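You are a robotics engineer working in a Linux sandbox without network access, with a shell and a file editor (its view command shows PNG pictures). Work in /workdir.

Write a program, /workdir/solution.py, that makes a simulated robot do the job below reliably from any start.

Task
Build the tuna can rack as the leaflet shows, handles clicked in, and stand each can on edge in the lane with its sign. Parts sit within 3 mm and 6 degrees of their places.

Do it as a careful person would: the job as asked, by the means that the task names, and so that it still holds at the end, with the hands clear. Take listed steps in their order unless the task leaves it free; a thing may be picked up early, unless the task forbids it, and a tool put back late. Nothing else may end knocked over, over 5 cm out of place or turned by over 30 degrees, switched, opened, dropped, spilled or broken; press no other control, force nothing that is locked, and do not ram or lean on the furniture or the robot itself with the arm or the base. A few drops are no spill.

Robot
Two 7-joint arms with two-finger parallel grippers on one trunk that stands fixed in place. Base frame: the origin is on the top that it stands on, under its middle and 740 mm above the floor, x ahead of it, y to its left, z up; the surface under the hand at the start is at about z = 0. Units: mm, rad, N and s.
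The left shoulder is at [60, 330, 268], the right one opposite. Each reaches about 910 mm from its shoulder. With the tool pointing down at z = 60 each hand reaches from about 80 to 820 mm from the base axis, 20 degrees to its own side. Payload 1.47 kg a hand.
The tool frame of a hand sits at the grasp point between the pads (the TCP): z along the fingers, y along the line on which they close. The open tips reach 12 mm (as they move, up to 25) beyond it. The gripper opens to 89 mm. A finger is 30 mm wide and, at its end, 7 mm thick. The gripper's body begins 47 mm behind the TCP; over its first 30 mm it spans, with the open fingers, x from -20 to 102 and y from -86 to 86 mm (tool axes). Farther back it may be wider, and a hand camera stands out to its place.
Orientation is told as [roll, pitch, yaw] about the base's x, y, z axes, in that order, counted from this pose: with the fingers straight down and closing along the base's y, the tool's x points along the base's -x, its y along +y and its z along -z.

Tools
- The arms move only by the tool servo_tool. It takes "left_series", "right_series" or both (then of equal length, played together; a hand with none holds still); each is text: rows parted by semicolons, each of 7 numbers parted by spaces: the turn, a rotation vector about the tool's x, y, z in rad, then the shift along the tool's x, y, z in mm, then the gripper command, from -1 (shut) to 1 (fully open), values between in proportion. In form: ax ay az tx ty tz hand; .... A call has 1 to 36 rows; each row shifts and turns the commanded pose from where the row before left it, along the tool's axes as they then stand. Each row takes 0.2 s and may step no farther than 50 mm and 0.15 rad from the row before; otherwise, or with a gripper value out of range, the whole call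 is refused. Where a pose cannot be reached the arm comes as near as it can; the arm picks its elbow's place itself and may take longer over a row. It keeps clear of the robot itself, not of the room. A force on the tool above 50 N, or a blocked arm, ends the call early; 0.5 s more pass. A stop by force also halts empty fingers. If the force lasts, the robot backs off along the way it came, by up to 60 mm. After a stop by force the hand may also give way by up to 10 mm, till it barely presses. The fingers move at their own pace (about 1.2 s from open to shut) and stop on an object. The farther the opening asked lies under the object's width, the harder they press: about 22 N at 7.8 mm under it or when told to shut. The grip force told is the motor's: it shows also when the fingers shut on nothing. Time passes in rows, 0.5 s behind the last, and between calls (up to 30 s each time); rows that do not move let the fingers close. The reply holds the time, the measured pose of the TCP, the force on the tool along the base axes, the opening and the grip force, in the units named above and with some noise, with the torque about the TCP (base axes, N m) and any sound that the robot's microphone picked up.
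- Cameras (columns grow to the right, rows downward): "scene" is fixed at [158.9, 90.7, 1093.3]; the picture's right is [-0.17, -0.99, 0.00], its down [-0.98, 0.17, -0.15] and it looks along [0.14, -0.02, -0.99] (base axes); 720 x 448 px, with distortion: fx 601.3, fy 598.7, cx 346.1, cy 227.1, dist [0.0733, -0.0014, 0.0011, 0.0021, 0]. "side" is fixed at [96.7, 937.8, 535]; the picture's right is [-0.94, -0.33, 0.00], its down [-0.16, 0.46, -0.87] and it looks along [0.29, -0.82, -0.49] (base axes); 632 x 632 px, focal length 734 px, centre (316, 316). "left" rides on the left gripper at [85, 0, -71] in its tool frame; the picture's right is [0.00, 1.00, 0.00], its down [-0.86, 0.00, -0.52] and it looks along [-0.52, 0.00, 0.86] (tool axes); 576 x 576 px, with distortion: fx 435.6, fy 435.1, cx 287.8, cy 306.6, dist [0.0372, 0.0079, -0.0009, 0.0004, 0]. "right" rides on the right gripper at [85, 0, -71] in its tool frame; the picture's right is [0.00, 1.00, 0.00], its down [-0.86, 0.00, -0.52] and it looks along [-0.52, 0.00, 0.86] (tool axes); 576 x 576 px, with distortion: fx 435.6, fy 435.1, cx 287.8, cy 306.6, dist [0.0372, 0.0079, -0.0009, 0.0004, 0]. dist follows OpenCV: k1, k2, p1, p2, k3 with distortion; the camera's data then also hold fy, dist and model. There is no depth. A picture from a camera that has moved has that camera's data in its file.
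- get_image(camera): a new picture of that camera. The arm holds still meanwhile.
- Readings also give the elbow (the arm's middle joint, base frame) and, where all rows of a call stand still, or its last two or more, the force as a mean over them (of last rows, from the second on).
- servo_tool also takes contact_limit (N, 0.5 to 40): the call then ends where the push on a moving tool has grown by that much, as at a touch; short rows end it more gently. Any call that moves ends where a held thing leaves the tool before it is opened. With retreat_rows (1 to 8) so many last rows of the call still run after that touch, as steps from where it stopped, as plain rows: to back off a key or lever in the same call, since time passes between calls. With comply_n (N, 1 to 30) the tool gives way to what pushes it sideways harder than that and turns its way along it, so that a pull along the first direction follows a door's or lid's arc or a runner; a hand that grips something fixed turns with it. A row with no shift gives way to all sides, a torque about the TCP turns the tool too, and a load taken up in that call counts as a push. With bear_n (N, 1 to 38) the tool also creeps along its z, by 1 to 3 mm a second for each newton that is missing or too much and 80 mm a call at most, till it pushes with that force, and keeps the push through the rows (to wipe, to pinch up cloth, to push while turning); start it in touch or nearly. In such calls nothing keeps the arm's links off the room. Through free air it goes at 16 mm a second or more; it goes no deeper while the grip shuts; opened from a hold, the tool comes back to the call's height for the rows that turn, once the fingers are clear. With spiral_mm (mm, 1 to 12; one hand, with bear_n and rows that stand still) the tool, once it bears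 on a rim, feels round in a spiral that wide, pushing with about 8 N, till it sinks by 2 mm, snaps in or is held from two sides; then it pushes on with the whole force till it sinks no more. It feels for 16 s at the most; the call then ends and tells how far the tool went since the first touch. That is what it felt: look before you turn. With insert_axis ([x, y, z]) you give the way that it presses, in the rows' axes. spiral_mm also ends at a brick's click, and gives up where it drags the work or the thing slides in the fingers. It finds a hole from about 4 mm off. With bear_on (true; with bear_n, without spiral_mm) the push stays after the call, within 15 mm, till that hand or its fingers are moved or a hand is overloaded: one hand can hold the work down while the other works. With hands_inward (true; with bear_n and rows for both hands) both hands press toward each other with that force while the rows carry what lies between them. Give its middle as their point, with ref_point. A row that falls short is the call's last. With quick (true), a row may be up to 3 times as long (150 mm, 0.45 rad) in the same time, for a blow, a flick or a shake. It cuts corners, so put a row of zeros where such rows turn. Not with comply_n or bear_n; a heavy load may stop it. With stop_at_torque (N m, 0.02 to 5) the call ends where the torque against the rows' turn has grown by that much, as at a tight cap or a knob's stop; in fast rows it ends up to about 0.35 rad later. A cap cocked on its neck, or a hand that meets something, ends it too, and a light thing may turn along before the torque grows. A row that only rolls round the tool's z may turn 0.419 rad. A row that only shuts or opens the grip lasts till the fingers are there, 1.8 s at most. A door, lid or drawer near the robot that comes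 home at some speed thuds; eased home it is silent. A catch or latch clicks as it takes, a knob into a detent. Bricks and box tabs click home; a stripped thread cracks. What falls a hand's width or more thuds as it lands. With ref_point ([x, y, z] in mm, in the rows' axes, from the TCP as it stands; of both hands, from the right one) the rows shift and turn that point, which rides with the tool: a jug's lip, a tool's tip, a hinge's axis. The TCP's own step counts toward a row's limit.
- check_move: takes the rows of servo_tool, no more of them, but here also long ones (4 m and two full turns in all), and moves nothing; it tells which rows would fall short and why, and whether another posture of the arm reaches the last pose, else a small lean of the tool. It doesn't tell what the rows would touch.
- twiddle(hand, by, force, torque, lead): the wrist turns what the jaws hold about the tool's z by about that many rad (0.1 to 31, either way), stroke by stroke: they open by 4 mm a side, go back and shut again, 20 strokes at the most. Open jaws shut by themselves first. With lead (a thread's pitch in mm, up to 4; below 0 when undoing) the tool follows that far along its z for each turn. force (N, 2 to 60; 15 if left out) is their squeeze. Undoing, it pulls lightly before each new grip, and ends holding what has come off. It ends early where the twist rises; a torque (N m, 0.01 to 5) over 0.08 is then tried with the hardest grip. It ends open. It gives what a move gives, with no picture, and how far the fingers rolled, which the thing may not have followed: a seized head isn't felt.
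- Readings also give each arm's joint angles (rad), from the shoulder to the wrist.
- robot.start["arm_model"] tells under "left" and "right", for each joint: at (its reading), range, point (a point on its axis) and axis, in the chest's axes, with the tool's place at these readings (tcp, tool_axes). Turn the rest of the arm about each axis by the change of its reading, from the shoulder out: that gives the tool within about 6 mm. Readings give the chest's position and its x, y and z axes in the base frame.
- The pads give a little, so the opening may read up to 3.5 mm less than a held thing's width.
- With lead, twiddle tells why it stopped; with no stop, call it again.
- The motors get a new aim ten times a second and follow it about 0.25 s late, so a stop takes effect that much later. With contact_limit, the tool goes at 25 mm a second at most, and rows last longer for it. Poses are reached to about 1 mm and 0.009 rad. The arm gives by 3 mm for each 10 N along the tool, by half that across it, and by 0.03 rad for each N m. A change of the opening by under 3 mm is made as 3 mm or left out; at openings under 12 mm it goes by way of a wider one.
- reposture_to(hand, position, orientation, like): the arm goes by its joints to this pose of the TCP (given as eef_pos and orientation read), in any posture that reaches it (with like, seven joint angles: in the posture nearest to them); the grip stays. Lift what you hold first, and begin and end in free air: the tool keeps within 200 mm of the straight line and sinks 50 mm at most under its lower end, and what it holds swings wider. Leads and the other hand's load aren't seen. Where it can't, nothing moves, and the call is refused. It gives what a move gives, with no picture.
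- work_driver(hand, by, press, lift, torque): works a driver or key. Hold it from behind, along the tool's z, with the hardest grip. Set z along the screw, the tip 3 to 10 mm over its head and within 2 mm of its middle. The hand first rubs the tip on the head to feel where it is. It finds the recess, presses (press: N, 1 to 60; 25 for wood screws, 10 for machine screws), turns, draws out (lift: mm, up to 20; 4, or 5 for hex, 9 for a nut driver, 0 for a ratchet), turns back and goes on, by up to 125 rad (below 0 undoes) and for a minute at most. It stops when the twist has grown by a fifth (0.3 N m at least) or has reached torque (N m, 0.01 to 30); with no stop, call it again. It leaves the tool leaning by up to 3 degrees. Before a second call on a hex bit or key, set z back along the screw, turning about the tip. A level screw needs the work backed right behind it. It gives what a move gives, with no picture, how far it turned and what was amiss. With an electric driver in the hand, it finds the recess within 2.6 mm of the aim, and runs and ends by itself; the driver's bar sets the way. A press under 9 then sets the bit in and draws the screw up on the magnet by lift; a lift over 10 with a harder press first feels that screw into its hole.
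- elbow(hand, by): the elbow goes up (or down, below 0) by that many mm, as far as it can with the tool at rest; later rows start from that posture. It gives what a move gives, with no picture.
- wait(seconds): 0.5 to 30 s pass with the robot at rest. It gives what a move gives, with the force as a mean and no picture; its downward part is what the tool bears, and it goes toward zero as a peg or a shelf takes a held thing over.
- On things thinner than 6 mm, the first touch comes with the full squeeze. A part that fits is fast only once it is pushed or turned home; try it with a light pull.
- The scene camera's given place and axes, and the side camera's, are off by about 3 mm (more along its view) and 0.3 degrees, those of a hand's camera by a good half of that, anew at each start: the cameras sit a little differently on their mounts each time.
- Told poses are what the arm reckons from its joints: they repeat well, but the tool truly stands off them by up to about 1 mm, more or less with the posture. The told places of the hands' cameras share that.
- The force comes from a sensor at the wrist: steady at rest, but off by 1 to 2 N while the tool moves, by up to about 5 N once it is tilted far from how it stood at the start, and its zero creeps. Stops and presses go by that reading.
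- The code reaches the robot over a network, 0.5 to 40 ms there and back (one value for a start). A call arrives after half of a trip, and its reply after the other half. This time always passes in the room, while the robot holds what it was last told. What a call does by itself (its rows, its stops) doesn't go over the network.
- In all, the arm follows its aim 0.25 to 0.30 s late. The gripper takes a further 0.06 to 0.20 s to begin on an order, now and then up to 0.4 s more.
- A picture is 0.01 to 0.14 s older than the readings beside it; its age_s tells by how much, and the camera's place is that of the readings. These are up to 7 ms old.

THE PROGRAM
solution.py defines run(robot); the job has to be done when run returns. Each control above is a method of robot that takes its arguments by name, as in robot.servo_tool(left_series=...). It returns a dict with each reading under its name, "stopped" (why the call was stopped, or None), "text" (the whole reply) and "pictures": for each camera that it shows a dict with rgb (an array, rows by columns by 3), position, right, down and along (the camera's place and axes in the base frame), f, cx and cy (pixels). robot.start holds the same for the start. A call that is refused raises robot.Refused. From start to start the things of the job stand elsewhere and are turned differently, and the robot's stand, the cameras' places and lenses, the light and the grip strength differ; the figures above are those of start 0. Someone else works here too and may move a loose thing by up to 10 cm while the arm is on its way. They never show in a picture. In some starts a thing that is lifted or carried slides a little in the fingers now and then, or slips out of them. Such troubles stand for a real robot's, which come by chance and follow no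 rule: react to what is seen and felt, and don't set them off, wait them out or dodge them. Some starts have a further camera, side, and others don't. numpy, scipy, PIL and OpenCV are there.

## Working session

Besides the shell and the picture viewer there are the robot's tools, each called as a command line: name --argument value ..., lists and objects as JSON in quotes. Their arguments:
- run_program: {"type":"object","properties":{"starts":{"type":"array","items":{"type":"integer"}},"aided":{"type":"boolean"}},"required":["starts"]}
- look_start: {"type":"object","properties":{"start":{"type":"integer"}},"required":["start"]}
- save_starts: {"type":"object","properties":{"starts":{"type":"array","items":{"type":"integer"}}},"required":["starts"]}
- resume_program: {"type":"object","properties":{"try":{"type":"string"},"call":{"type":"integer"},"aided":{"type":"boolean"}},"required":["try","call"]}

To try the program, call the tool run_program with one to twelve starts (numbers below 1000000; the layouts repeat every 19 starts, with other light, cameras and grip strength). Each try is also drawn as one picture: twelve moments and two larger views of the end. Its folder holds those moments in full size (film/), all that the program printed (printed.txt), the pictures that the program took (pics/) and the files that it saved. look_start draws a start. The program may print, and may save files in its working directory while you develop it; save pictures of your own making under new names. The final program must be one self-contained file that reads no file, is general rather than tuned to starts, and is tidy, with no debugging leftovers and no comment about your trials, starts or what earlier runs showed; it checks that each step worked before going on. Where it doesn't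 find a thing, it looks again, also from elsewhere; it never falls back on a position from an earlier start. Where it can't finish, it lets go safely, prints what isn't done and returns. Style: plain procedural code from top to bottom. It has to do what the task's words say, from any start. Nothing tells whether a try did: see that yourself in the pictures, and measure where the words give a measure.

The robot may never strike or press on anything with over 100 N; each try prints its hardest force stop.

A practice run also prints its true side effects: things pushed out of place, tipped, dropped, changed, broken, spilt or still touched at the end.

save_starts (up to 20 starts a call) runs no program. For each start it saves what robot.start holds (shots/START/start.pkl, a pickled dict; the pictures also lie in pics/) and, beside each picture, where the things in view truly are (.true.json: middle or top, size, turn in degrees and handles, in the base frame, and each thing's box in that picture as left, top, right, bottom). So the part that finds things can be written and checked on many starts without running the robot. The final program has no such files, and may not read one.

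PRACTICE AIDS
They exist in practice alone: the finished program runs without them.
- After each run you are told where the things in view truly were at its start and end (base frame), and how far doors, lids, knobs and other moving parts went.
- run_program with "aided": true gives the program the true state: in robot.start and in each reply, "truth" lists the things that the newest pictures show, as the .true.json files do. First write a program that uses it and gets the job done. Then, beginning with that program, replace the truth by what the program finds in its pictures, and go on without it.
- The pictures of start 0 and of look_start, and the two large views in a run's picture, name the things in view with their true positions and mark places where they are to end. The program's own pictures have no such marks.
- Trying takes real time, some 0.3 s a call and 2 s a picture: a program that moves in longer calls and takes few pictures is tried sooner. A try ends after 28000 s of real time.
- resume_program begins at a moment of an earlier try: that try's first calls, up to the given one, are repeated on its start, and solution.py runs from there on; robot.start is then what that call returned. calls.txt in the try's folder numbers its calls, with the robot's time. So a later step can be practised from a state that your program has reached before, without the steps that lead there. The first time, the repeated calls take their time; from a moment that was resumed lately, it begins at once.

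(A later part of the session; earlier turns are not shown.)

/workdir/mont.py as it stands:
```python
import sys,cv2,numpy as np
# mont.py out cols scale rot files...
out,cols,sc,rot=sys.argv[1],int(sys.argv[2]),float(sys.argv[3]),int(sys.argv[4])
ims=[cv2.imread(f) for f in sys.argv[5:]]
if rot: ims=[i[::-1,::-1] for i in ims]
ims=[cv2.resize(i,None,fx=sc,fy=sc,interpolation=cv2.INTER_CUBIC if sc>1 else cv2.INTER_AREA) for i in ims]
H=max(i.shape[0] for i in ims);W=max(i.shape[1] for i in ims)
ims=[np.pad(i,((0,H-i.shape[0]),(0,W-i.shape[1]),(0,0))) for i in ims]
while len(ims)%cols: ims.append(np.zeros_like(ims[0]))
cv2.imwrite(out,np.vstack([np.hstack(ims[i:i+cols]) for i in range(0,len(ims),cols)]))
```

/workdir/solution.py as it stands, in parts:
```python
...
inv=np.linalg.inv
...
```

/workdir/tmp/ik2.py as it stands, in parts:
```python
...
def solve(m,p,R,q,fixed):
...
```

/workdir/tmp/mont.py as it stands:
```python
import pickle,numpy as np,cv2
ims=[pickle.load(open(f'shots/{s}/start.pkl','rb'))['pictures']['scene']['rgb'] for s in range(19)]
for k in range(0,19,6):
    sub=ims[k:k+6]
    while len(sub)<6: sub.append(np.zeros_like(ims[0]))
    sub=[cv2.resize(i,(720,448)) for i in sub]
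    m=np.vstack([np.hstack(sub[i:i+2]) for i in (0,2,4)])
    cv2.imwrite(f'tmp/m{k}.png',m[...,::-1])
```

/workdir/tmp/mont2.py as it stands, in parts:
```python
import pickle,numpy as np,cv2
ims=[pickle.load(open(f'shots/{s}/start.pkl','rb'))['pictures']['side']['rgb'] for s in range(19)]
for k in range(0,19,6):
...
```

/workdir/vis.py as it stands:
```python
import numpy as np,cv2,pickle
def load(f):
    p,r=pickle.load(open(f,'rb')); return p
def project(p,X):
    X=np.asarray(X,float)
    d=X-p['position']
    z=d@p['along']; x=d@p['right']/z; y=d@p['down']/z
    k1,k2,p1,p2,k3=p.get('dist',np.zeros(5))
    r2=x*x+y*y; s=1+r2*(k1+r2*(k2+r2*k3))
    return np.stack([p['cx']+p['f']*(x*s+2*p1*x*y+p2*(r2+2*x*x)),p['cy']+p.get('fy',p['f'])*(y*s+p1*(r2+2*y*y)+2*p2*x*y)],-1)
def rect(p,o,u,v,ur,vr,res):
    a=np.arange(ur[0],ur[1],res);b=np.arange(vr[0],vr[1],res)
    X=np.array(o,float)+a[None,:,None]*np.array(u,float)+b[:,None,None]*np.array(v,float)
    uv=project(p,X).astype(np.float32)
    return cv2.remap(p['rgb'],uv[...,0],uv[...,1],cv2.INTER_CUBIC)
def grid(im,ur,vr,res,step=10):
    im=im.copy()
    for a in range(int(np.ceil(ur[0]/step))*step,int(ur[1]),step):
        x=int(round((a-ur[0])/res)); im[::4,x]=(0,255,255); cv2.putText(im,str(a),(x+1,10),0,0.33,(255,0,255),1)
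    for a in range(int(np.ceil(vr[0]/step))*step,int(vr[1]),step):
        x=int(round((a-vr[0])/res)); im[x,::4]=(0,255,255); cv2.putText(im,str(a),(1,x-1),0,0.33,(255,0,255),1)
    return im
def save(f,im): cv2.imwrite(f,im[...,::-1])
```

```bash
mkdir -p /workdir/src && cd /workdir/src && cat > a_motion.py <<'E'
"""Builds the tuna can rack from its leaflet and stands the cans in their lanes.

Poses are 4 x 4 matrices in mm. A hand's frame is its tool frame with z turned
up, so its camera rides on its -x side. A part's frame lies in the middle of its
underside, x along it, y through it; the base's lies in the middle of its top.
"""
import cv2
import numpy as np
from numpy.linalg import inv, norm
from scipy.optimize import least_squares
from scipy.spatial.transform import Rotation

S = {}
TOOL = np.diag([-1.0, 1.0, -1.0, 1.0])
SIDE = {"left": 1, "right": -1}
OPEN = 89.0
TRAVEL_Z = 170.0


class GiveUp(Exception):
    """A step could not be done."""


# ---------------------------------------------------------------- poses

def pose(x=0.0, y=0.0, z=0.0, roll=0.0, pitch=0.0, yaw=0.0):
    matrix = np.eye(4)
    matrix[:3, :3] = Rotation.from_euler("xyz", [roll, pitch, yaw]).as_matrix()
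    matrix[:3, 3] = x, y, z
    return matrix


def numbers(matrix):
    return np.r_[matrix[:3, 3], Rotation.from_matrix(matrix[:3, :3]).as_euler("xyz")]


def level(matrix, z=None):
    x, y, height, _, _, yaw = numbers(matrix)
    return pose(x, y, height if z is None else z, yaw=yaw)


def carry(matrix, points):
    return np.asarray(points, float) @ matrix[:3, :3].T + matrix[:3, 3]


def between(start, goal, share):
    change = inv(start) @ goal
    change[:3, :3] = (Rotation.from_matrix(change[:3, :3]) ** share).as_matrix()
    change[:3, 3] *= share
    return start @ change


def apart(one, other):
    return norm(one[:2, 3] - other[:2, 3])


HALF_TURN = pose(yaw=np.pi)


# ---------------------------------------------------------------- arms

def read(hand, name):
    return S["reply"][f"{hand}_{name}"]


def where(hand):
    return pose(*read(hand, "eef_pos"), *read(hand, "orientation"))


def move(hand, goal=None, width=None, step=45.0, rest=0, **options):
    """Servo straight to a pose. True if the move was not stopped."""
    start = S["aim"][hand]
    goal = start if goal is None else goal
    if width is not None:
        S["grip"][hand] = width / (OPEN / 2) - 1
    change = inv(start) @ goal
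    turn = Rotation.from_matrix(change[:3, :3]).as_rotvec()
    count = int(np.clip(np.ceil(max(norm(change[:3, 3]) / step, norm(turn) / 0.14)), 1, 36 - rest))
    flip = np.diag(TOOL)[:3]
    rows = [np.r_[flip * turn, flip * Rotation.from_rotvec(-turn * i / count).apply(change[:3, 3])] / count
            for i in range(count)] + [np.zeros(6)] * rest
    text = "; ".join(" ".join(f"{value:.6f}" for value in [*row, S["grip"][hand]]) for row in rows)
    S["reply"] = S["robot"].servo_tool(**{f"{hand}_series": text}, **options)
    S["aim"][hand] = goal
    if S["reply"]["stopped"]:
        way = goal[:3, 3] - start[:3, 3]
        share = (where(hand)[:3, 3] - start[:3, 3]) @ way / max(way @ way, 1.0)
        reached = between(start, goal, share)
        S["aim"][hand] = reached if norm((where(hand) - reached)[:3, 3]) < 1.5 else where(hand)
    return not S["reply"]["stopped"]


def rise(hand, z):
    """Go straight up to a height, unless the hand is there already."""
    if where(hand)[2, 3] < z - 2:
        move(hand, level(S["aim"][hand], z))


def forward(hand, joints):
    """The hand's pose at these joint angles, with the joints' places and axes."""
    model = S["robot"].start["arm_model"][hand]
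    chain = pose(*S["robot"].start["chest position"])
    points, axes = [], []
    for point, axis, angle in zip(np.array(model["point"]), np.array(model["axis"]), joints - model["at"]):
        points.append(carry(chain, point))
        axes.append(chain[:3, :3] @ axis)
        link = np.eye(4)
        link[:3, :3] = Rotation.from_rotvec(axis * angle).as_matrix()
        link[:3, 3] = point - link[:3, :3] @ point
        chain = chain @ link
    tool = pose(*model["tcp"])
    tool[:3, :3] = np.array(model["tool_axes"]).T
    return chain @ tool @ TOOL, np.array(points), np.array(axes)


def solve_joints(hand, goal, joints, fixed):
    """Joint angles for a pose, one joint kept as given, and their room to the limits."""
    joints = np.array(joints, float)
    free = np.arange(7) != fixed
    for _ in range(40):
        got, points, axes = forward(hand, joints)
        error = np.r_[(goal - got)[:3, 3] / 300, Rotation.from_matrix(goal[:3, :3] @ got[:3, :3].T).as_rotvec()]
        if norm(error) < 1e-3:
            break
        jacobian = np.vstack([np.cross(axes, got[:3, 3] - points).T / 300, axes.T])[:, free]
        change = np.linalg.solve(jacobian.T @ jacobian + 1e-4 * np.eye(6), jacobian.T @ error)
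        joints[free] += change * min(1.0, 0.4 / np.abs(change).max())
    joints[6] = (joints[6] + np.pi) % (2 * np.pi) - np.pi
    low, high = np.array(S["robot"].start["arm_model"][hand]["range"]).T
    room = np.minimum(joints - low, high - joints) - [0, 0, 0, 0, 0, 0, 0.15]
    return joints, room.min() if norm(error) < 1e-3 else -1.0


def bearing(hand, place):
    """The direction from the arm's shoulder to a pose."""
    shoulder = S["robot"].start["arm_model"][hand]["point"][0]
    return np.arctan2(place[1, 3] - shoulder[1], place[0, 3] - shoulder[0])


def travel(hand, goals, z):
    """Go to a height over whichever of these poses suits the arm best, and return that pose.

    Close to its shoulder the arm needs its wrist turned over.
    """
    now = np.array(read(hand, "joint angles"))
    choices = []
    for goal in goals:
        swing = -SIDE[hand] * bearing(hand, goal)
        for seed, fixed in (([swing, -0.3, 0, 2.5, 0, 1, 0], 2),
                            ([swing - 0.9, -0.4, 0.9, 2.7, -2.6, -0.7, 0], 4),
                            ([swing + 0.9, -0.4, -0.9, 2.7, 2.6, -0.7, 0], 4)):
            joints, room = solve_joints(hand, goal, seed, fixed)
            if room > 0.1:
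                cost = np.abs(joints - now).max() + 10 * (fixed == 4) + 20 * max(0.25 - room, 0)
                choices.append((cost, goal, joints, fixed))
    if not choices:
        raise GiveUp(f"the {hand} arm cannot reach {goals[0][:3, 3].round()}")
    _, goal, joints, fixed = min(choices, key=lambda choice: choice[0])
    height = TRAVEL_Z + 50 * (abs(joints[4] - now[4]) > 1.5)
    over = level(goal, max(z, height))
    rise(hand, height)
    x, y, height, *angles = map(float, numbers(over))
    like = solve_joints(hand, over, joints, fixed)[0].tolist()
    S["reply"] = S["robot"].reposture_to(hand=hand, position=[x, y, height], orientation=angles, like=like)
    S["aim"][hand] = where(hand) if S["reply"]["stopped"] else over
    move(hand, level(goal, z), rest=2)
    return goal
E
cat > z_debug.py <<'E'


# ---------------------------------------------------------------- development only
import pickle, time
np.set_printoptions(suppress=True, linewidth=220, precision=3)
_move = move
def move(hand, goal=None, width=None, **k):
    ok = _move(hand, goal, width, **k)
    r = S['reply']; d = numbers(inv(S['aim'][hand]) @ where(hand))
    extra = {a: b for a, b in r.items() if a not in ('stopped','text','time_s','chest position','chest axes','truth','pictures') and not a.startswith(('left','right'))}
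    print(f"   t{r['time_s']:.1f} {hand[0]} at", numbers(where(hand)), 'off', d[:3].round(1), (d[3:]*1000).round(), 'F', read(hand,'wrist_force'), read(hand,'ft_torque'), 'w', read(hand,'gripper_width'), read(hand,'finger_force'), {a:b for a,b in k.items() if a not in('rest','step')} or '', r['stopped'] or '', extra or '')
    return ok
_travel = travel
def travel(hand, goals, z):
    g = _travel(hand, goals, z)
    print('   travel', hand, numbers(g), 'J', read(hand, 'joint angles'))
    return g
def begin(robot):
    S.update(robot=robot, reply=robot.start, aim={}, grip={})
    for hand in SIDE:
        S['aim'][hand] = where(hand); S['grip'][hand] = 1.0
def pic(c, name):
    r = S['robot'].get_image(camera=c); p = dict(r['pictures'][c])
    if c in SIDE: p['hand'] = where(c); p['width'] = read(c, 'gripper_width')
    p['truth'] = r.get('truth')
    cv2.imwrite(name + '.png', p.pop('rgb')[..., ::-1]); pickle.dump(p, open(name + '.pkl', 'wb'))
    return r
E
cat > collect.py <<'E'
def run(robot):
    begin(robot)
    T = {}
    def note(r):
        for t in r.get('truth') or []:
            k = [k for k in T if k[0] == t['name'] and norm(np.subtract(k[1], t['centre'])) < 8]
            if not k:
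                T[(t['name'], tuple(t['centre']))] = t
                if S['reply'] is not robot.start: print('NEW', t['name'], t['centre'], t['yaw'])
    note(robot.start)
    def P(t, z): return pose(*t['centre'][:2], z, yaw=np.radians(t['yaw']))
    def survey(hand, x, y, name):
        a = bearing(hand, pose(x, y))
        for i, s in enumerate((1, -1)):
            travel(hand, [pose(x, y, 300, yaw=a + s * np.pi / 2) @ pose(-100)], 300)
            note(pic(hand, f'{name}{i}'))
    def calib(hand):
        b = [t for t in T.values() if 'base' in t['name']][-1]
        a = bearing(hand, P(b, 0))
        for i, s in enumerate((60, 180, 300)):
            travel(hand, [pose(*b['centre'][:2], 150, yaw=a + np.radians(s))], 150)
            note(pic(hand, f'cal_{hand}{i}'))
    travel('right', [pose(330, -380, 250, yaw=np.pi / 2)], 250)
    survey('left', 300, 100, 'mid')
    calib('left')
    survey('left', 330, 410, 'left')
    def hover(hand, t, z, back, name):
        g = P(t, z - 45)
        g = travel(hand, [g @ pose(-back), g @ HALF_TURN @ pose(-back)], z)
        note(pic(hand, name))
    pan = sorted([t for t in T.values() if 'panel' in t['name']], key=lambda t: t['centre'][1])
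    for i in (0, 3): hover('left', pan[i], 105, 15, f'panel{i}')
    for i, dx in enumerate((-68, 42)):
        c = (P(pan[0], 0) @ pose(dx, -75))[:3, 3]
        hover('left', dict(centre=c, yaw=pan[0]['yaw']), 125, 0, f'handle{i}')
    for i, t in enumerate([t for t in T.values() if 'rail' in t['name']]): hover('left', t, 100, 25, f'rail{i}')
    travel('left', [pose(330, 380, 250, yaw=-np.pi / 2)], 250)
    survey('right', 320, -200, 'right')
    for t in [t for t in T.values() if 'sign' in t['name']]: hover('right', t, 95, 0, 'sign_' + t['name'].split()[0])
    for i, t in enumerate([t for t in T.values() if 'tuna' in t['name']][::2]): hover('right', t, 130, 0, f'can{i}_' + t['name'].split()[0])
    calib('right')
    pickle.dump(list(T.values()), open('things.pkl', 'wb'))
E
cat a_motion.py z_debug.py collect.py > ../solution.py; cd ..; cat > tmp/fake.py <<'E'
import sys,pickle,time; sys.path.insert(0,'/workdir')
import solution as s, numpy as np
class R:
    start=pickle.load(open('/workdir/shots/10/start.pkl','rb'))
    def reposture_to(self,hand,position,orientation,like):
        r=dict(s.S['reply']); r[hand+'_eef_pos']=position; r[hand+'_orientation']=orientation; r[hand+'_joint angles']=np.round(like,2); return r
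    def servo_tool(self,**k): return s.S['reply']
r=R(); print([k for k in r.start]); s.begin(r); t=time.time()
for h,x,y,a in [('left',178,414,1.57),('left',365,420,0),('right',215,-330,1.57),('right',406,-285,0),('left',250,260,0)]:
    g=s.pose(x,y,50,yaw=a); s.travel(h,[g,g@s.HALF_TURN],100)
print(time.time()-t)
E
python3 tmp/fake.py | grep -v " at "
```

```text
['stopped', 'text', 'time_s', 'left_eef_pos', 'left_orientation', 'left_wrist_force', 'left_ft_torque', 'left_gripper_width', 'left_finger_force', 'left_joint angles', 'left_elbow', 'right_eef_pos', 'right_orientation', 'right_wrist_force', 'right_ft_torque', 'right_gripper_width', 'right_finger_force', 'right_joint angles', 'right_elbow', 'chest position', 'chest axes', 'pictures', 'arm_model']
   travel left [178.    414.     50.      0.      0.     -1.572] J [ 0.78 -1.02 -0.64  2.68  2.6  -1.41 -1.06]
   travel left [365.    420.     50.      0.      0.      3.142] J [-0.29 -0.52  0.    2.55 -0.    1.11 -0.29]
   travel right [ 215.   -330.     50.      0.      0.      1.57] J [-1.36 -0.96  0.66  2.65 -2.6  -1.37 -2.63]
   travel right [ 406.    -285.      50.       0.       0.       3.142] J [ 0.13 -0.4   0.    2.46  0.    1.08  0.13]
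   travel left [250. 260.  50.   0.   0.   0.] J [-0.97 -0.75  0.81  2.5  -2.6  -1.26 -0.5 ]
0.07434630393981934
```

run_program --starts '[29,26,23]' --aided true

```text
start 29: the program crashed; ended at 82 s after 59 calls; force stops 0; side effects: none; picture: runs/008_start29/film.png
truly, at the start (base frame, mm): can rack base middle [257.0, 49.0, 7.0], turned 160.0 degrees; lane panel middle [370.0, 460.0, 30.0], turned -1.0 degrees; lane panel middle [370.0, 415.0, 30.0], turned -1.0 degrees; lane panel middle [369.0, 370.0, 30.0], turned -1.0 degrees; lane panel middle [369.0, 325.0, 30.0], turned -1.0 degrees; cross rail middle [244.0, 381.0, 27.0], turned -91.0 degrees; cross rail middle [199.0, 382.0, 27.0], turned -91.0 degrees; brine sign middle [215.0, -250.0, 28.0], turned -90.0 degrees; brine tuna can middle [406.0, -335.0, 43.0], turned -180.0 degrees; brine tuna can middle [316.0, -165.0, 43.0], turned -180.0 degrees; oil sign middle [215.0, -335.0, 28.0], turned -90.0 degrees; oil tuna can middle [406.0, -165.0, 43.0], turned -180.0 degrees; oil tuna can middle [316.0, -250.0, 43.0], turned -180.0 degrees; chilli sign middle [215.0, -165.0, 28.0], turned -90.0 degrees; chilli tuna can middle [406.0, -250.0, 43.0], turned -180.0 degrees; chilli tuna can middle [316.0, -335.0, 43.0], turned -180.0 degrees
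truly, at the end (base frame, mm): can rack base middle [257.0, 49.0, 7.0], turned 160.0 degrees; lane panel middle [370.0, 460.0, 30.0], turned -1.0 degrees; lane panel middle [370.0, 415.0, 30.0], turned -1.0 degrees; lane panel middle [369.0, 370.0, 30.0], turned -1.0 degrees; lane panel middle [369.0, 325.0, 30.0], turned -1.0 degrees; cross rail middle [244.0, 381.0, 27.0], turned -91.0 degrees; cross rail middle [199.0, 382.0, 27.0], turned -91.0 degrees; brine sign middle [215.0, -250.0, 28.0], turned -90.0 degrees; brine tuna can middle [406.0, -335.0, 43.0], turned -180.0 degrees; brine tuna can middle [316.0, -165.0, 43.0], turned -180.0 degrees; oil sign middle [215.0, -335.0, 28.0], turned -90.0 degrees; oil tuna can middle [406.0, -165.0, 43.0], turned -180.0 degrees; oil tuna can middle [316.0, -250.0, 43.0], turned -180.0 degrees; chilli sign middle [215.0, -165.0, 28.0], turned -90.0 degrees; chilli tuna can middle [406.0, -250.0, 43.0], turned -180.0 degrees; chilli tuna can middle [316.0, -335.0, 43.0], turned -180.0 degrees
2] [0.01, 0.06, -0.01] w 88.8 0.0   
   t66.6 l at [199.    406.9   100.4    -0.002   0.002  -1.59 ] off [ 0.1 -0.4  0.4] [-2.  2. -2.] F [0.0, -0.4, 0.5] [0.07, -0.01, 0.0] w 88.8 0.1   
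   travel left [199.436 406.996  55.      0.      0.     -1.588] J [0.735, -0.646, -0.862, 2.847, 2.494, -0.866, -1.148]
   t67.8 l at [199.    407.    220.4     0.002   0.004  -1.588] off [ 0.  -0.4  0.4] [2. 4. 0.] F [0.2, 0.0, 0.4] [-0.01, 0.03, -0.02] w 88.8 0.0   
   t74.6 l at [330.4   380.    249.5     0.006   0.     -1.569] off [ 0.   0.4 -0.5] [6. 0. 2.] F [0.1, 0.0, 0.1] [0.01, 0.01, 0.01] w 88.8 0.2   
   travel left [330.    380.    250.      0.      0.     -1.571] J [-0.183, -0.714, 0.0, 2.587, 0.002, 1.265, 1.389]
   t76.9 r at [ 365.    -289.3    300.2      0.002    0.       2.031] off [ 0.  -0.3  0.2] [ 2.  0. -3.] F [0.2, -0.3, 0.0] [0.06, 0.02, 0.01] w 88.8 0.0   
   travel right [ 364.721 -289.443  300.       0.       0.       2.034] J [0.124, -0.588, 0.007, 2.363, 0.003, 1.368, 1.239]
   t81.6 r at [ 275.4   -111.     299.7     -0.001   -0.002   -1.108] off [ 0.5 -0.1 -0.3] [-1. -2. -1.] F [0.1, -0.4, -0.1] [0.08, 0.02, 0.01] w 88.8 0.1   
   travel right [ 275.279 -110.557  300.       0.       0.      -1.107] J [0.801, -0.59, -0.005, 2.367, -0.003, 1.367, -1.236]
Traceback (most recent call last):
  File "solution.py", line 233, in run
    for t in [t for t in T.values() if 'sign' in t['name']]: hover('right', t, 95, 0, 'sign_' + t['name'].split()[0])
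                                                             ~~~~~^^^^^^^^^^^^^^^^^^^^^^^^^^^^^^^^^^^^^^^^^^^^^^^^^^^
  File "solution.py", line 223, in hover
    g = travel(hand, [g @ pose(-back), g @ HALF_TURN @ pose(-back)], z)
  File "solution.py", line 182, in travel
    g = _travel(hand, goals, z)
  File "solution.py", line 164, in travel
    S["reply"] = S["robot"].reposture_to(hand=hand, position=[x, y, height], orientation=angles, like=like)
                 ~~~~~~~~~~~~~~~~~~~~~~~^^^^^^^^^^^^^^^^^^^^^^^^^^^^^^^^^^^^^^^^^^^^^^^^^^^^^^^^^^^^^^^^^^^
Refused: it found no way there; nothing moved

start 26: the program crashed; ended at 59 s after 43 calls; force stops 0; side effects: none; picture: runs/008_start26/film.png
truly, at the start (base frame, mm): can rack base middle [260.0, 100.0, 7.0], turned -5.0 degrees; lane panel middle [343.0, 503.0, 30.0], turned 3.0 degrees; lane panel middle [346.0, 458.0, 30.0], turned 3.0 degrees; lane panel middle [348.0, 413.0, 30.0], turned 3.0 degrees; lane panel middle [351.0, 368.0, 30.0], turned 3.0 degrees; cross rail middle [223.0, 416.0, 27.0], turned -87.0 degrees; cross rail middle [178.0, 414.0, 27.0], turned -87.0 degrees; brine sign middle [220.0, -188.0, 28.0], turned -90.0 degrees; brine tuna can middle [411.0, -272.0, 43.0], turned -180.0 degrees; brine tuna can middle [321.0, -103.0, 43.0], turned -180.0 degrees; oil sign middle [220.0, -273.0, 28.0], turned -90.0 degrees; oil tuna can middle [411.0, -102.0, 43.0], turned -180.0 degrees; oil tuna can middle [321.0, -188.0, 43.0], turned -180.0 degrees; chilli sign middle [220.0, -103.0, 28.0], turned -90.0 degrees; chilli tuna can middle [411.0, -187.0, 43.0], turned -180.0 degrees; chilli tuna can middle [321.0, -273.0, 43.0], turned -180.0 degrees
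truly, at the end (base frame, mm): can rack base middle [260.0, 100.0, 7.0], turned -5.0 degrees; lane panel middle [343.0, 503.0, 30.0], turned 3.0 degrees; lane panel middle [346.0, 458.0, 30.0], turned 3.0 degrees; lane panel middle [348.0, 413.0, 30.0], turned 3.0 degrees; lane panel middle [351.0, 368.0, 30.0], turned 3.0 degrees; cross rail middle [223.0, 416.0, 27.0], turned -87.0 degrees; cross rail middle [178.0, 414.0, 27.0], turned -87.0 degrees; brine sign middle [220.0, -188.0, 28.0], turned -90.0 degrees; brine tuna can middle [411.0, -272.0, 43.0], turned -180.0 degrees; brine tuna can middle [321.0, -103.0, 43.0], turned -180.0 degrees; oil sign middle [220.0, -273.0, 28.0], turned -90.0 degrees; oil tuna can middle [411.0, -102.0, 43.0], turned -180.0 degrees; oil tuna can middle [321.0, -188.0, 43.0], turned -180.0 degrees; chilli sign middle [220.0, -103.0, 28.0], turned -90.0 degrees; chilli tuna can middle [411.0, -187.0, 43.0], turned -180.0 degrees; chilli tuna can middle [321.0, -273.0, 43.0], turned -180.0 degrees
 [0.0, -0.06, -0.01] w 88.8 0.1   
   t50.3 l at [358.3   503.3   105.1     0.     -0.002  -3.089] off [-0.3  0.5  0.1] [ 0. -2.  0.] F [-0.1, 0.0, 0.2] [0.01, -0.01, -0.01] w 88.8 0.0   
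   travel left [357.979 503.785  60.      0.      0.     -3.089] J [-0.497, -0.209, -0.03, 2.656, -0.01, 0.695, -0.466]
   t51.3 l at [357.9   503.9   169.6    -0.002   0.     -3.089] off [ 0.1 -0.1 -0.4] [-2.  0.  0.] F [0.0, -0.3, 0.1] [0.03, 0.01, 0.0] w 88.8 0.1   
   t54.0 l at [286.8   289.9   124.9    -0.001  -0.002  -3.089] off [ 0.2 -0.4 -0.1] [-1. -2.  0.] F [-0.1, -0.1, 0.0] [0.02, -0.01, 0.0] w 88.8 0.1   
   travel left [287.018 289.544  80.      0.      0.     -3.089] J [0.169, -0.768, 0.009, 2.981, 0.007, 0.93, 0.223]
   t54.9 l at [287.2   289.5   170.     -0.002   0.002  -3.089] off [-0.2  0.1  0. ] [-2.  2.  0.] F [0.0, -0.3, 0.0] [0.05, -0.01, -0.01] w 88.8 0.1   
   t57.5 l at [396.8   295.2   125.2    -0.002  -0.002  -3.089] off [0.1 0.1 0.2] [-2. -2.  0.] F [0.0, 0.0, 0.1] [-0.01, 0.01, 0.0] w 88.8 0.0   
   travel left [396.868 295.301  80.      0.      0.     -3.089] J [0.134, -0.281, -0.031, 2.653, -0.014, 0.771, 0.166]
   t58.7 l at [396.7   295.4   219.7    -0.001   0.     -3.091] off [ 0.2 -0.1 -0.3] [-1.  0. -2.] F [0.3, 0.1, 0.3] [-0.02, 0.06, -0.01] w 88.8 0.1   
Traceback (most recent call last):
  File "solution.py", line 230, in run
    for i, t in enumerate([t for t in T.values() if 'rail' in t['name']]): hover('left', t, 100, 25, f'rail{i}')
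                                                                           ~~~~~^^^^^^^^^^^^^^^^^^^^^^^^^^^^^^^^
  File "solution.py", line 223, in hover
    g = travel(hand, [g @ pose(-back), g @ HALF_TURN @ pose(-back)], z)
  File "solution.py", line 182, in travel
    g = _travel(hand, goals, z)
  File "solution.py", line 164, in travel
    S["reply"] = S["robot"].reposture_to(hand=hand, position=[x, y, height], orientation=angles, like=like)
                 ~~~~~~~~~~~~~~~~~~~~~~~^^^^^^^^^^^^^^^^^^^^^^^^^^^^^^^^^^^^^^^^^^^^^^^^^^^^^^^^^^^^^^^^^^^
Refused: it found no way there; nothing moved

start 23: the program ran to its end; ended at 117 s after 93 calls; force stops 0; side effects: none; picture: runs/008_start23/film.png
truly, at the start (base frame, mm): can rack base middle [293.0, 156.0, 7.0], turned 171.0 degrees; lane panel middle [415.0, 560.0, 30.0], turned 0.0 degrees; lane panel middle [415.0, 515.0, 30.0], turned 0.0 degrees; lane panel middle [415.0, 470.0, 30.0], turned 0.0 degrees; lane panel middle [415.0, 425.0, 30.0], turned 0.0 degrees; cross rail middle [290.0, 480.0, 27.0], turned -90.0 degrees; cross rail middle [245.0, 480.0, 27.0], turned -90.0 degrees; brine sign middle [265.0, -141.0, 28.0], turned -90.0 degrees; brine tuna can middle [456.0, -225.0, 43.0], turned -180.0 degrees; brine tuna can middle [365.0, -55.0, 43.0], turned -180.0 degrees; oil sign middle [265.0, -226.0, 28.0], turned -90.0 degrees; oil tuna can middle [455.0, -55.0, 43.0], turned -180.0 degrees; oil tuna can middle [366.0, -140.0, 43.0], turned -180.0 degrees; chilli sign middle [264.0, -56.0, 28.0], turned -90.0 degrees; chilli tuna can middle [456.0, -140.0, 43.0], turned -180.0 degrees; chilli tuna can middle [366.0, -225.0, 43.0], turned -180.0 degrees
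truly, at the end (base frame, mm): can rack base middle [293.0, 156.0, 7.0], turned 171.0 degrees; lane panel middle [415.0, 560.0, 30.0], turned 0.0 degrees; lane panel middle [415.0, 515.0, 30.0], turned 0.0 degrees; lane panel middle [415.0, 470.0, 30.0], turned 0.0 degrees; lane panel middle [415.0, 425.0, 30.0], turned 0.0 degrees; cross rail middle [290.0, 480.0, 27.0], turned -90.0 degrees; cross rail middle [245.0, 480.0, 27.0], turned -90.0 degrees; brine sign middle [265.0, -141.0, 28.0], turned -90.0 degrees; brine tuna can middle [456.0, -225.0, 43.0], turned -180.0 degrees; brine tuna can middle [365.0, -55.0, 43.0], turned -180.0 degrees; oil sign middle [265.0, -226.0, 28.0], turned -90.0 degrees; oil tuna can middle [455.0, -55.0, 43.0], turned -180.0 degrees; oil tuna can middle [366.0, -140.0, 43.0], turned -180.0 degrees; chilli sign middle [264.0, -56.0, 28.0], turned -90.0 degrees; chilli tuna can middle [456.0, -140.0, 43.0], turned -180.0 degrees; chilli tuna can middle [366.0, -225.0, 43.0], turned -180.0 degrees
.7  0. ] [ 3.  0. -3.] F [-0.5, 0.2, 0.0] [-0.03, -0.07, 0.01] w 88.8 0.1   
   t95.4 r at [ 456.1   -224.9    130.       0.003   -0.002   -3.14 ] off [-0.1 -0.1  0. ] [ 3. -2.  2.] F [-0.3, 0.1, 0.1] [-0.02, -0.05, 0.0] w 88.8 0.1   
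   travel right [ 456.    -225.      85.       0.       0.      -3.142] J [0.288, -0.054, -0.028, 2.405, -0.007, 0.792, 0.264]
   t96.2 r at [ 455.6   -225.3    170.1      0.003    0.      -3.14 ] off [0.4 0.3 0.1] [3. 0. 2.] F [-0.7, 0.0, -0.4] [0.0, -0.1, 0.0] w 88.8 0.1   
   t100.0 r at [454.6   -55.    129.9     0.001  -0.002   3.141] off [ 0.4  0.  -0.1] [ 1. -2. -1.] F [-0.4, 0.1, -0.1] [-0.02, -0.05, 0.0] w 88.8 0.1   
   travel right [455.    -55.     85.      0.      0.     -3.142] J [0.602, 0.162, 0.007, 2.142, -0.002, 0.84, 0.611]
   t100.8 r at [455.    -55.6   169.4     0.001  -0.002   3.14 ] off [ 0.   0.6 -0.6] [ 1. -2. -2.] F [-0.5, 0.1, 0.8] [-0.02, -0.08, 0.0] w 88.8 0.0   
   t102.8 r at [ 455.8   -139.9    130.3      0.001   -0.002    3.14 ] off [ 0.2 -0.1  0.3] [ 1. -2. -2.] F [-0.3, 0.1, 0.1] [-0.01, -0.05, 0.0] w 88.8 0.2   
   travel right [ 456.    -140.      85.       0.       0.      -3.142] J [0.503, 0.037, -0.056, 2.3, 0.002, 0.806, 0.449]
   t103.6 r at [ 455.4   -140.3    169.6      0.001   -0.002    3.14 ] off [ 0.6  0.3 -0.4] [ 1. -2. -2.] F [-0.7, 0.1, -0.4] [-0.01, -0.11, 0.0] w 88.8 0.2   
   t107.3 r at [292.5   155.6   150.      0.     -0.004   2.168] off [-0.   0.6  0. ] [ 0. -4. -3.] F [-0.6, 0.1, 0.3] [-0.02, -0.09, 0.01] w 88.8 0.0   
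   travel right [293.    156.    150.      0.      0.      2.171] J [1.107, 0.305, 0.017, 1.883, -0.003, 0.953, 2.1]
   t108.1 r at [293.    155.9   169.5     0.     -0.004   2.168] off [-0.1  0.1 -0.5] [ 0. -4. -3.] F [-0.3, -0.1, -0.1] [0.01, -0.05, 0.01] w 88.8 0.1   
   t112.3 r at [293.4   156.1   149.9     0.002   0.002  -2.02 ] off [-0.3  0.3 -0.1] [ 2.  2. -2.] F [-0.2, 0.1, -0.1] [-0.03, -0.03, 0.01] w 88.8 0.0   
   travel right [293.    156.    150.      0.      0.     -2.018] J [1.134, 0.307, -0.01, 1.881, 0.002, 0.951, 0.0]
   t113.0 r at [293.1   155.8   169.9     0.002   0.003  -2.02 ] off [ 0.1  0.2 -0.1] [ 2.  3. -2.] F [-0.6, -0.2, 0.2] [0.03, -0.1, -0.01] w 88.8 0.1   
   t117.2 r at [293.5   155.9   150.      0.002   0.003   0.071] off [ 0.5 -0.1  0. ] [ 2.  3. -6.] F [-0.5, 0.0, 0.3] [0.0, -0.08, 0.0] w 88.8 0.1   
   travel right [293.    156.    150.      0.      0.      0.077] J [1.063, 0.309, 0.065, 1.88, -0.019, 0.955, -2.079]
```

```bash
ls /workdir/runs
```

```text
002_start1
003_start1
004_start1
005_start1
006_start1
007_start1
008_start23
008_start26
008_start29
```

```bash
cd /workdir; for s in 29 26 23; do stat -c '%y %n' runs/008_start$s/mid0.png runs/008_start$s/film.png; done; for s in 29 26 23; do echo; grep -c NEW runs/008_start$s/printed.txt;  grep NEW runs/008_start$s/printed.txt | tr '\n' ';' | cut -c1-600; grep travel runs/008_start$s/printed.txt | grep -v "^ *[gF]" | sed -n '10,$p' | cut -c1-150 | head -12; done; tail -2 runs/008_start26/calls.txt
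```

```text
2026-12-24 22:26:40.672090624 +0000 runs/008_start29/mid0.png
1970-01-01 00:00:00.000000000 +0000 runs/008_start29/film.png
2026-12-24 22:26:43.528090744 +0000 runs/008_start26/mid0.png
1970-01-01 00:00:00.000000000 +0000 runs/008_start26/film.png
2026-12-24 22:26:43.518902669 +0000 runs/008_start23/mid0.png
1970-01-01 00:00:00.000000000 +0000 runs/008_start23/film.png

0
   travel left [384.998 459.738  60.      0.      0.      3.124] J [-0.384, -0.19, 0.005, 2.639, -0.003, 0.695, -0.393]
   travel left [299.701 251.198  80.      0.      0.      3.124] J [0.323, -0.648, -0.003, 2.918, -0.005, 0.873, 0.307]
   travel left [409.685 249.278  80.      0.      0.      3.124] J [0.218, -0.211, 0.009, 2.587, 0.0, 0.768, 0.211]
   travel left [244.436 405.996  55.      0.      0.     -1.588] J [1.021, -0.569, -1.08, 2.712, 2.456, -0.852, -1.079]
   travel left [199.436 406.996  55.      0.      0.     -1.588] J [0.735, -0.646, -0.862, 2.847, 2.494, -0.866, -1.148]
   travel left [330.    380.    250.      0.      0.     -1.571] J [-0.183, -0.714, 0.0, 2.587, 0.002, 1.265, 1.389]
   travel right [ 364.721 -289.443  300.       0.       0.       2.034] J [0.124, -0.588, 0.007, 2.363, 0.003, 1.368, 1.239]
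   travel right [ 275.279 -110.557  300.       0.       0.      -1.107] J [0.801, -0.59, -0.005, 2.367, -0.003, 1.367, -1.236]

0
   travel left [357.979 503.785  60.      0.      0.     -3.089] J [-0.497, -0.209, -0.03, 2.656, -0.01, 0.695, -0.466]
   travel left [287.018 289.544  80.      0.      0.     -3.089] J [0.169, -0.768, 0.009, 2.981, 0.007, 0.93, 0.223]
   travel left [396.868 295.301  80.      0.      0.     -3.089] J [0.134, -0.281, -0.031, 2.653, -0.014, 0.771, 0.166]

0
   travel left [430.    560.     60.      0.      0.      3.142] J [-0.475, 0.073, -0.08, 2.342, 0.007, 0.724, -0.562]
   travel left [347.    350.     80.      0.      0.      3.142] J [-0.068, -0.487, -0.003, 2.817, 0.002, 0.81, -0.072]
   travel left [457.    350.     80.      0.      0.      3.142] J [-0.058, -0.084, 0.009, 2.456, 0.003, 0.766, -0.052]
   travel left [290.    505.     55.      0.      0.     -1.571] J [-0.641, -0.405, -0.012, 2.843, -0.007, 0.705, 0.925]
   travel left [245.    505.     55.      0.      0.     -1.571] J [-0.75, -0.564, -0.007, 2.951, -0.005, 0.756, 0.819]
   travel left [330.    380.    250.      0.      0.     -1.571] J [-0.197, -0.714, 0.009, 2.583, 0.007, 1.272, 1.379]
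   travel right [ 364.721 -289.443  300.       0.       0.       2.034] J [0.127, -0.592, 0.003, 2.367, 0.003, 1.365, 1.236]
   travel right [ 275.279 -110.557  300.       0.       0.      -1.107] J [0.803, -0.593, -0.007, 2.37, -0.003, 1.363, -1.234]
   travel right [ 265.    -141.      50.       0.       0.      -1.571] J [0.733, -0.435, 0.016, 2.885, 0.007, 0.691, -0.829]
   travel right [ 265.    -226.      50.       0.       0.       1.571] J [1.998, -0.436, -1.271, 2.595, 2.534, -0.78, -0.356]
   travel right [264.    -56.     50.      0.      0.     -1.571] J [0.916, -0.195, 0.016, 2.681, 0.002, 0.658, -0.637]
   travel right [ 456.    -225.      85.       0.       0.      -3.142] J [0.288, -0.054, -0.028, 2.405, -0.007, 0.792, 0.264]
41 57.5 s get_image
42 58.7 s servo_tool
```

```bash
cd /workdir; cat > tmp/flip.py <<'E'
import sys,pickle,time; sys.path.insert(0,'/workdir')
import solution as s, numpy as np
from numpy.linalg import norm
class R:
    start=pickle.load(open('/workdir/shots/10/start.pkl','rb'))
r=R(); s.begin(r)
def path(h,a,b,pr=False):
    a,b=np.array(a),np.array(b); P=[s.forward(h,a+(b-a)*t)[0] for t in np.linspace(0,1,21)]
    p=np.array([x[:3,3] for x in P]); d=p[-1]-p[0]
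    t=np.clip((p-p[0])@d/(d@d+1e-9),0,1); dev=norm(p-p[0]-t[:,None]*d,axis=1).max()
    sh=np.array([60,330*s.SIDE[h]])
    if pr: print(p[::2].round())
    return f'dev {dev:.0f} sink {min(p[0,2],p[-1,2])-p[:,2].min():.0f} tilt {np.degrees(max(np.arccos(min(1,x[2,2])) for x in P)):.0f} rmin {norm(p[:,:2]-sh,axis=1).min():.0f} dq {np.abs(b-a).max():.1f}'
def opts(h,frm,x,y,yaw,z=220,j5=2.6):
    g=s.pose(x,y,z,yaw=yaw); sw=-s.SIDE[h]*s.bearing(h,g)
    for g in (g,g@s.HALF_TURN):
      for seed in([sw-.9,-.4,.9,2.7,-j5,-.7,0],[sw+.9,-.4,-.9,2.7,j5,-.7,0]):
        q,room=s.solve_joints(h,g,seed,4); print('  ',q.round(2),round(room,2),path(h,frm,q))
def normal(h,x,y,yaw,z=220):
    g=s.pose(x,y,z,yaw=yaw); return s.solve_joints(h,g,[-s.SIDE[h]*s.bearing(h,g),-.3,0,2.5,0,1,0],2)[0]
if __name__=='__main__':
  print('29 ok'); opts('left',normal('left',409.7,249,3.124),244,406,-1.588)
  print('26 refused'); opts('left',normal('left',397,295,-3.089),222,441,-1.518)
  print('29 refused'); opts('right',normal('right',275,-110,-1.107,300),215,-250,1.571)
  print('23 ok'); opts('right',normal('right',265,-141,-1.571),265,-226,1.571)
E
python3 tmp/flip.py
```

```text
29 ok
   [-1.71 -0.76  0.79  2.51 -2.6  -1.27 -2.84] 0.06 dev 286 sink 0 tilt 70 rmin 199 dq 3.1
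   [ 0.93 -0.76 -0.79  2.51  2.6  -1.27 -1.12] 0.39 dev 258 sink 0 tilt 70 rmin 199 dq 2.6
   [-1.71 -0.76  0.79  2.51 -2.6  -1.27  0.3 ] 0.39 dev 286 sink 0 tilt 70 rmin 199 dq 2.6
   [ 0.93 -0.76 -0.79  2.51  2.6  -1.27  2.02] 0.39 dev 258 sink 0 tilt 70 rmin 199 dq 2.6
26 refused
   [-1.92 -0.77  0.79  2.52 -2.6  -1.27 -2.99] -0.08 dev 295 sink 0 tilt 70 rmin 196 dq 3.1
   [ 0.72 -0.77 -0.78  2.52  2.6  -1.27 -1.25] 0.39 dev 268 sink 0 tilt 70 rmin 196 dq 2.6
   [-1.92 -0.77  0.79  2.52 -2.6  -1.27  0.15] 0.39 dev 295 sink 0 tilt 70 rmin 196 dq 2.6
   [ 0.71 -0.77 -0.79  2.52  2.6  -1.27  1.89] 0.39 dev 269 sink 0 tilt 70 rmin 196 dq 2.6
29 refused
   [-0.84 -0.86  0.72  2.59 -2.6  -1.32 -2.05] 0.34 dev 271 sink 0 tilt 78 rmin 174 dq 2.7
   [ 1.8  -0.86 -0.72  2.59  2.6  -1.32 -0.14] 0.34 dev 242 sink 0 tilt 78 rmin 174 dq 2.7
   [-0.84 -0.86  0.72  2.59 -2.6  -1.32  1.09] 0.34 dev 271 sink 0 tilt 78 rmin 174 dq 2.7
   [ 1.8  -0.86 -0.72  2.59  2.6  -1.32  3.  ] -0.1 dev 242 sink 0 tilt 78 rmin 174 dq 4.2
23 ok
   [-0.9  -0.66  0.91  2.41 -2.6  -1.23 -1.88] 0.43 dev 284 sink 1 tilt 71 rmin 230 dq 2.6
   [ 1.84 -0.66 -0.91  2.41  2.6  -1.23 -0.33] 0.43 dev 273 sink 1 tilt 71 rmin 230 dq 2.6
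   [-0.9  -0.66  0.91  2.41 -2.6  -1.23  1.26] 0.43 dev 284 sink 1 tilt 71 rmin 230 dq 2.6
   [ 1.84 -0.66 -0.91  2.41  2.6  -1.23  2.82] 0.09 dev 273 sink 1 tilt 71 rmin 230 dq 3.6
```

```bash
cd /workdir; python3 - <<'E'
import re
s=open('src/a_motion.py').read()
a=s.index('def travel(')
s=s[:a]+'''def travel(hand, goals, z):
    """Go to a height over whichever of these poses suits the arm best, and return that pose.

    Close to its shoulder the arm needs its wrist turned over, which is done high up, in two legs.
    """
    choices = []
    for goal in goals:
        swing = -SIDE[hand] * bearing(hand, goal)
        for seed, fixed in (([swing, -0.3, 0, 2.5, 0, 1, 0], 2),
                            ([swing - 0.9, -0.4, 0.9, 2.7, -2.6, -0.7, 0], 4),
                            ([swing + 0.9, -0.4, -0.9, 2.7, 2.6, -0.7, 0], 4)):
            joints, room = solve_joints(hand, goal, seed, fixed)
            if room > 0.06:
                way = np.abs(joints - read(hand, "joint angles"))
                cost = way.max() + 0.2 * way.sum() + 10 * (fixed == 4) + 20 * max(0.25 - room, 0)
                choices.append((cost, goal, joints, fixed))
    for _, goal, joints, fixed in sorted(choices, key=lambda choice: choice[0]):
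        flips = abs(joints[4] - read(hand, "joint angles")[4]) > 1.5
        rise(hand, TRAVEL_Z + 30 * flips)
        over = level(goal, max(z, TRAVEL_Z + 30 * flips))
        joints = solve_joints(hand, over, joints, fixed)[0]
        halfway = (joints + read(hand, "joint angles")) / 2
        if flips and not reposture(hand, forward(hand, halfway)[0], halfway):
            continue
        if reposture(hand, over, joints) and move(hand, level(goal, z), rest=2):
            return goal
    raise GiveUp(f"the {hand} arm cannot get to {goals[0][:3, 3].round()}")
'''
s=s.replace('def travel(','''def reposture(hand, goal, joints):
    """Go to a pose by the joints. True if the hand got there."""
    x, y, z, *angles = map(float, numbers(goal))
    try:
        S["reply"] = S["robot"].reposture_to(hand=hand, position=[x, y, z], orientation=angles, like=joints.tolist())
    except S["robot"].Refused:
        return False
    S["aim"][hand] = where(hand) if S["reply"]["stopped"] else goal
    return not S["reply"]["stopped"]


def travel(''')
open('src/a_motion.py','w').write(s)
d=open('src/z_debug.py').read()
d=d.replace("_move = move","""_log = open('log.txt', 'w')
def log(*a): print(*a, file=_log, flush=True)
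_reposture = reposture
def reposture(hand, goal, joints):
    ok = _reposture(hand, goal, joints); r = S['reply']
    log(f"   t{r['time_s']:.1f} {hand[0]} rp", numbers(goal), joints.round(2), '->', read(hand, 'joint angles'), '' if ok else 'FAILED ' + str(r['stopped']), 'w', read(hand,'gripper_width'))
    return ok
_move = move""").replace('    print(f"   t','    log(f"   t').replace("""_travel = travel
def travel(hand, goals, z):
    g = _travel(hand, goals, z)
    print('   travel', hand, numbers(g), 'J', read(hand, 'joint angles'))
    return g
""","")
open('src/z_debug.py','w').write(d)
E
python3 mont.py tmp/m.png 4 0.68 1 runs/008_start29/{mid0,mid1,left0,left1,right0,right1,cal_left0,cal_left1}.png runs/008_start26/{mid0,left0,left1}.png runs/008_start23/{mid1,left0,left1,right0,right1}.png
```

```text
(no output)
```

View /workdir/tmp/m.png

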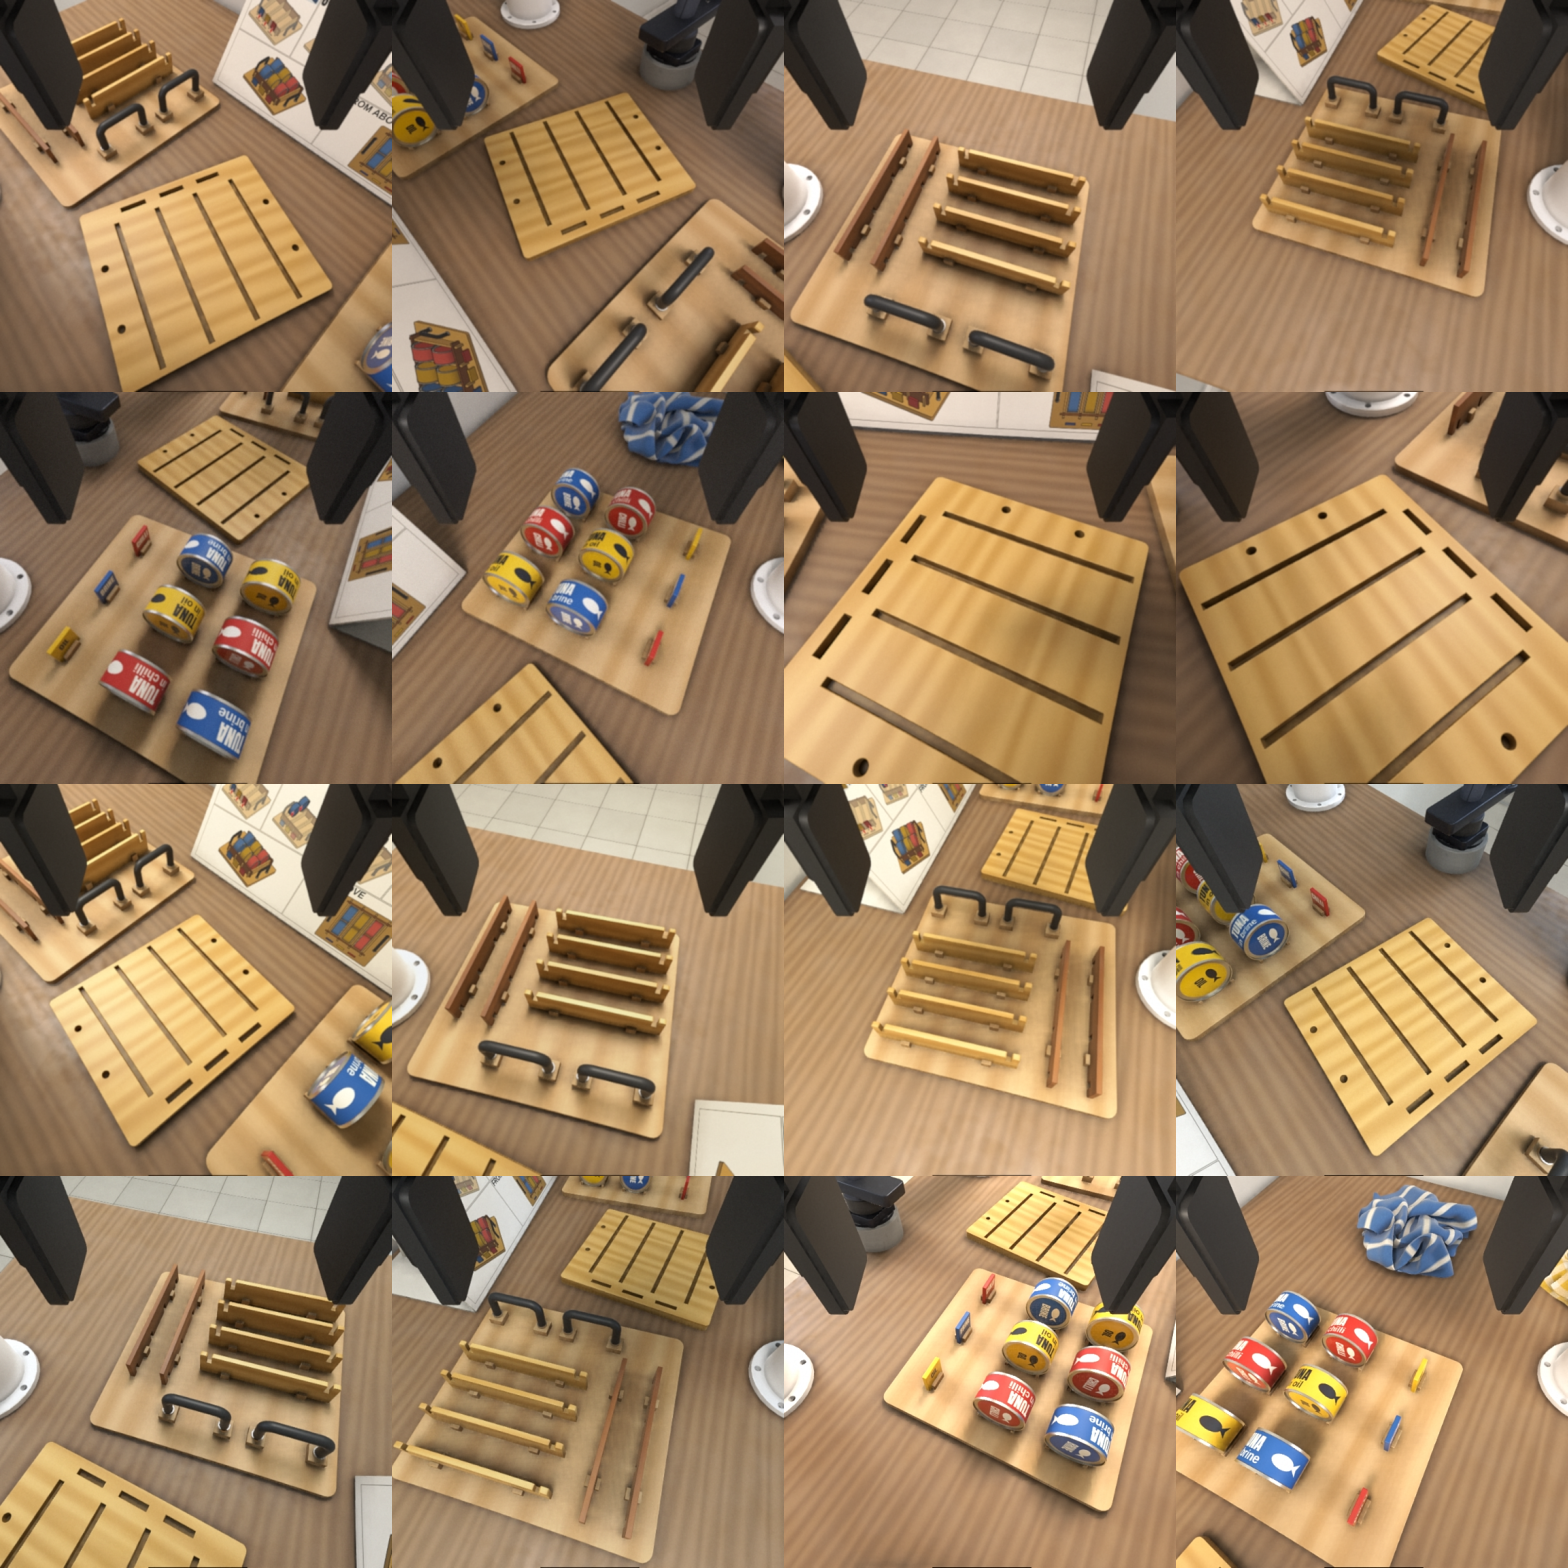

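```bash
cd /workdir; cat > tmp/leaf.py <<'E'
import sys; sys.path.insert(0,'/workdir')
from vis import *
ims=[]
for s in range(19):
    st=pickle.load(open(f'shots/{s}/start.pkl','rb')); p=st['pictures']['scene']
    im=rect(p,[0,0,0],[0,-1,0],[-1,0,0],(-500,300),(-700,-300),2.1)
    im=im.copy()
    for x in (400,500,600): im[int((700-x)/2.1),::3]=(255,0,255)
    for y in (-200,0,200,400): im[::3,int((500-y)/2.1)]=(255,0,255)
    cv2.putText(im,str(s),(2,185),0,.6,(0,255,0),2); ims.append(im)
ims.append(ims[0]*0)
save('tmp/m.png',np.vstack([np.hstack(ims[i:i+4]) for i in range(0,20,4)]))
E
python3 tmp/leaf.py
```

```text
(no output)
```

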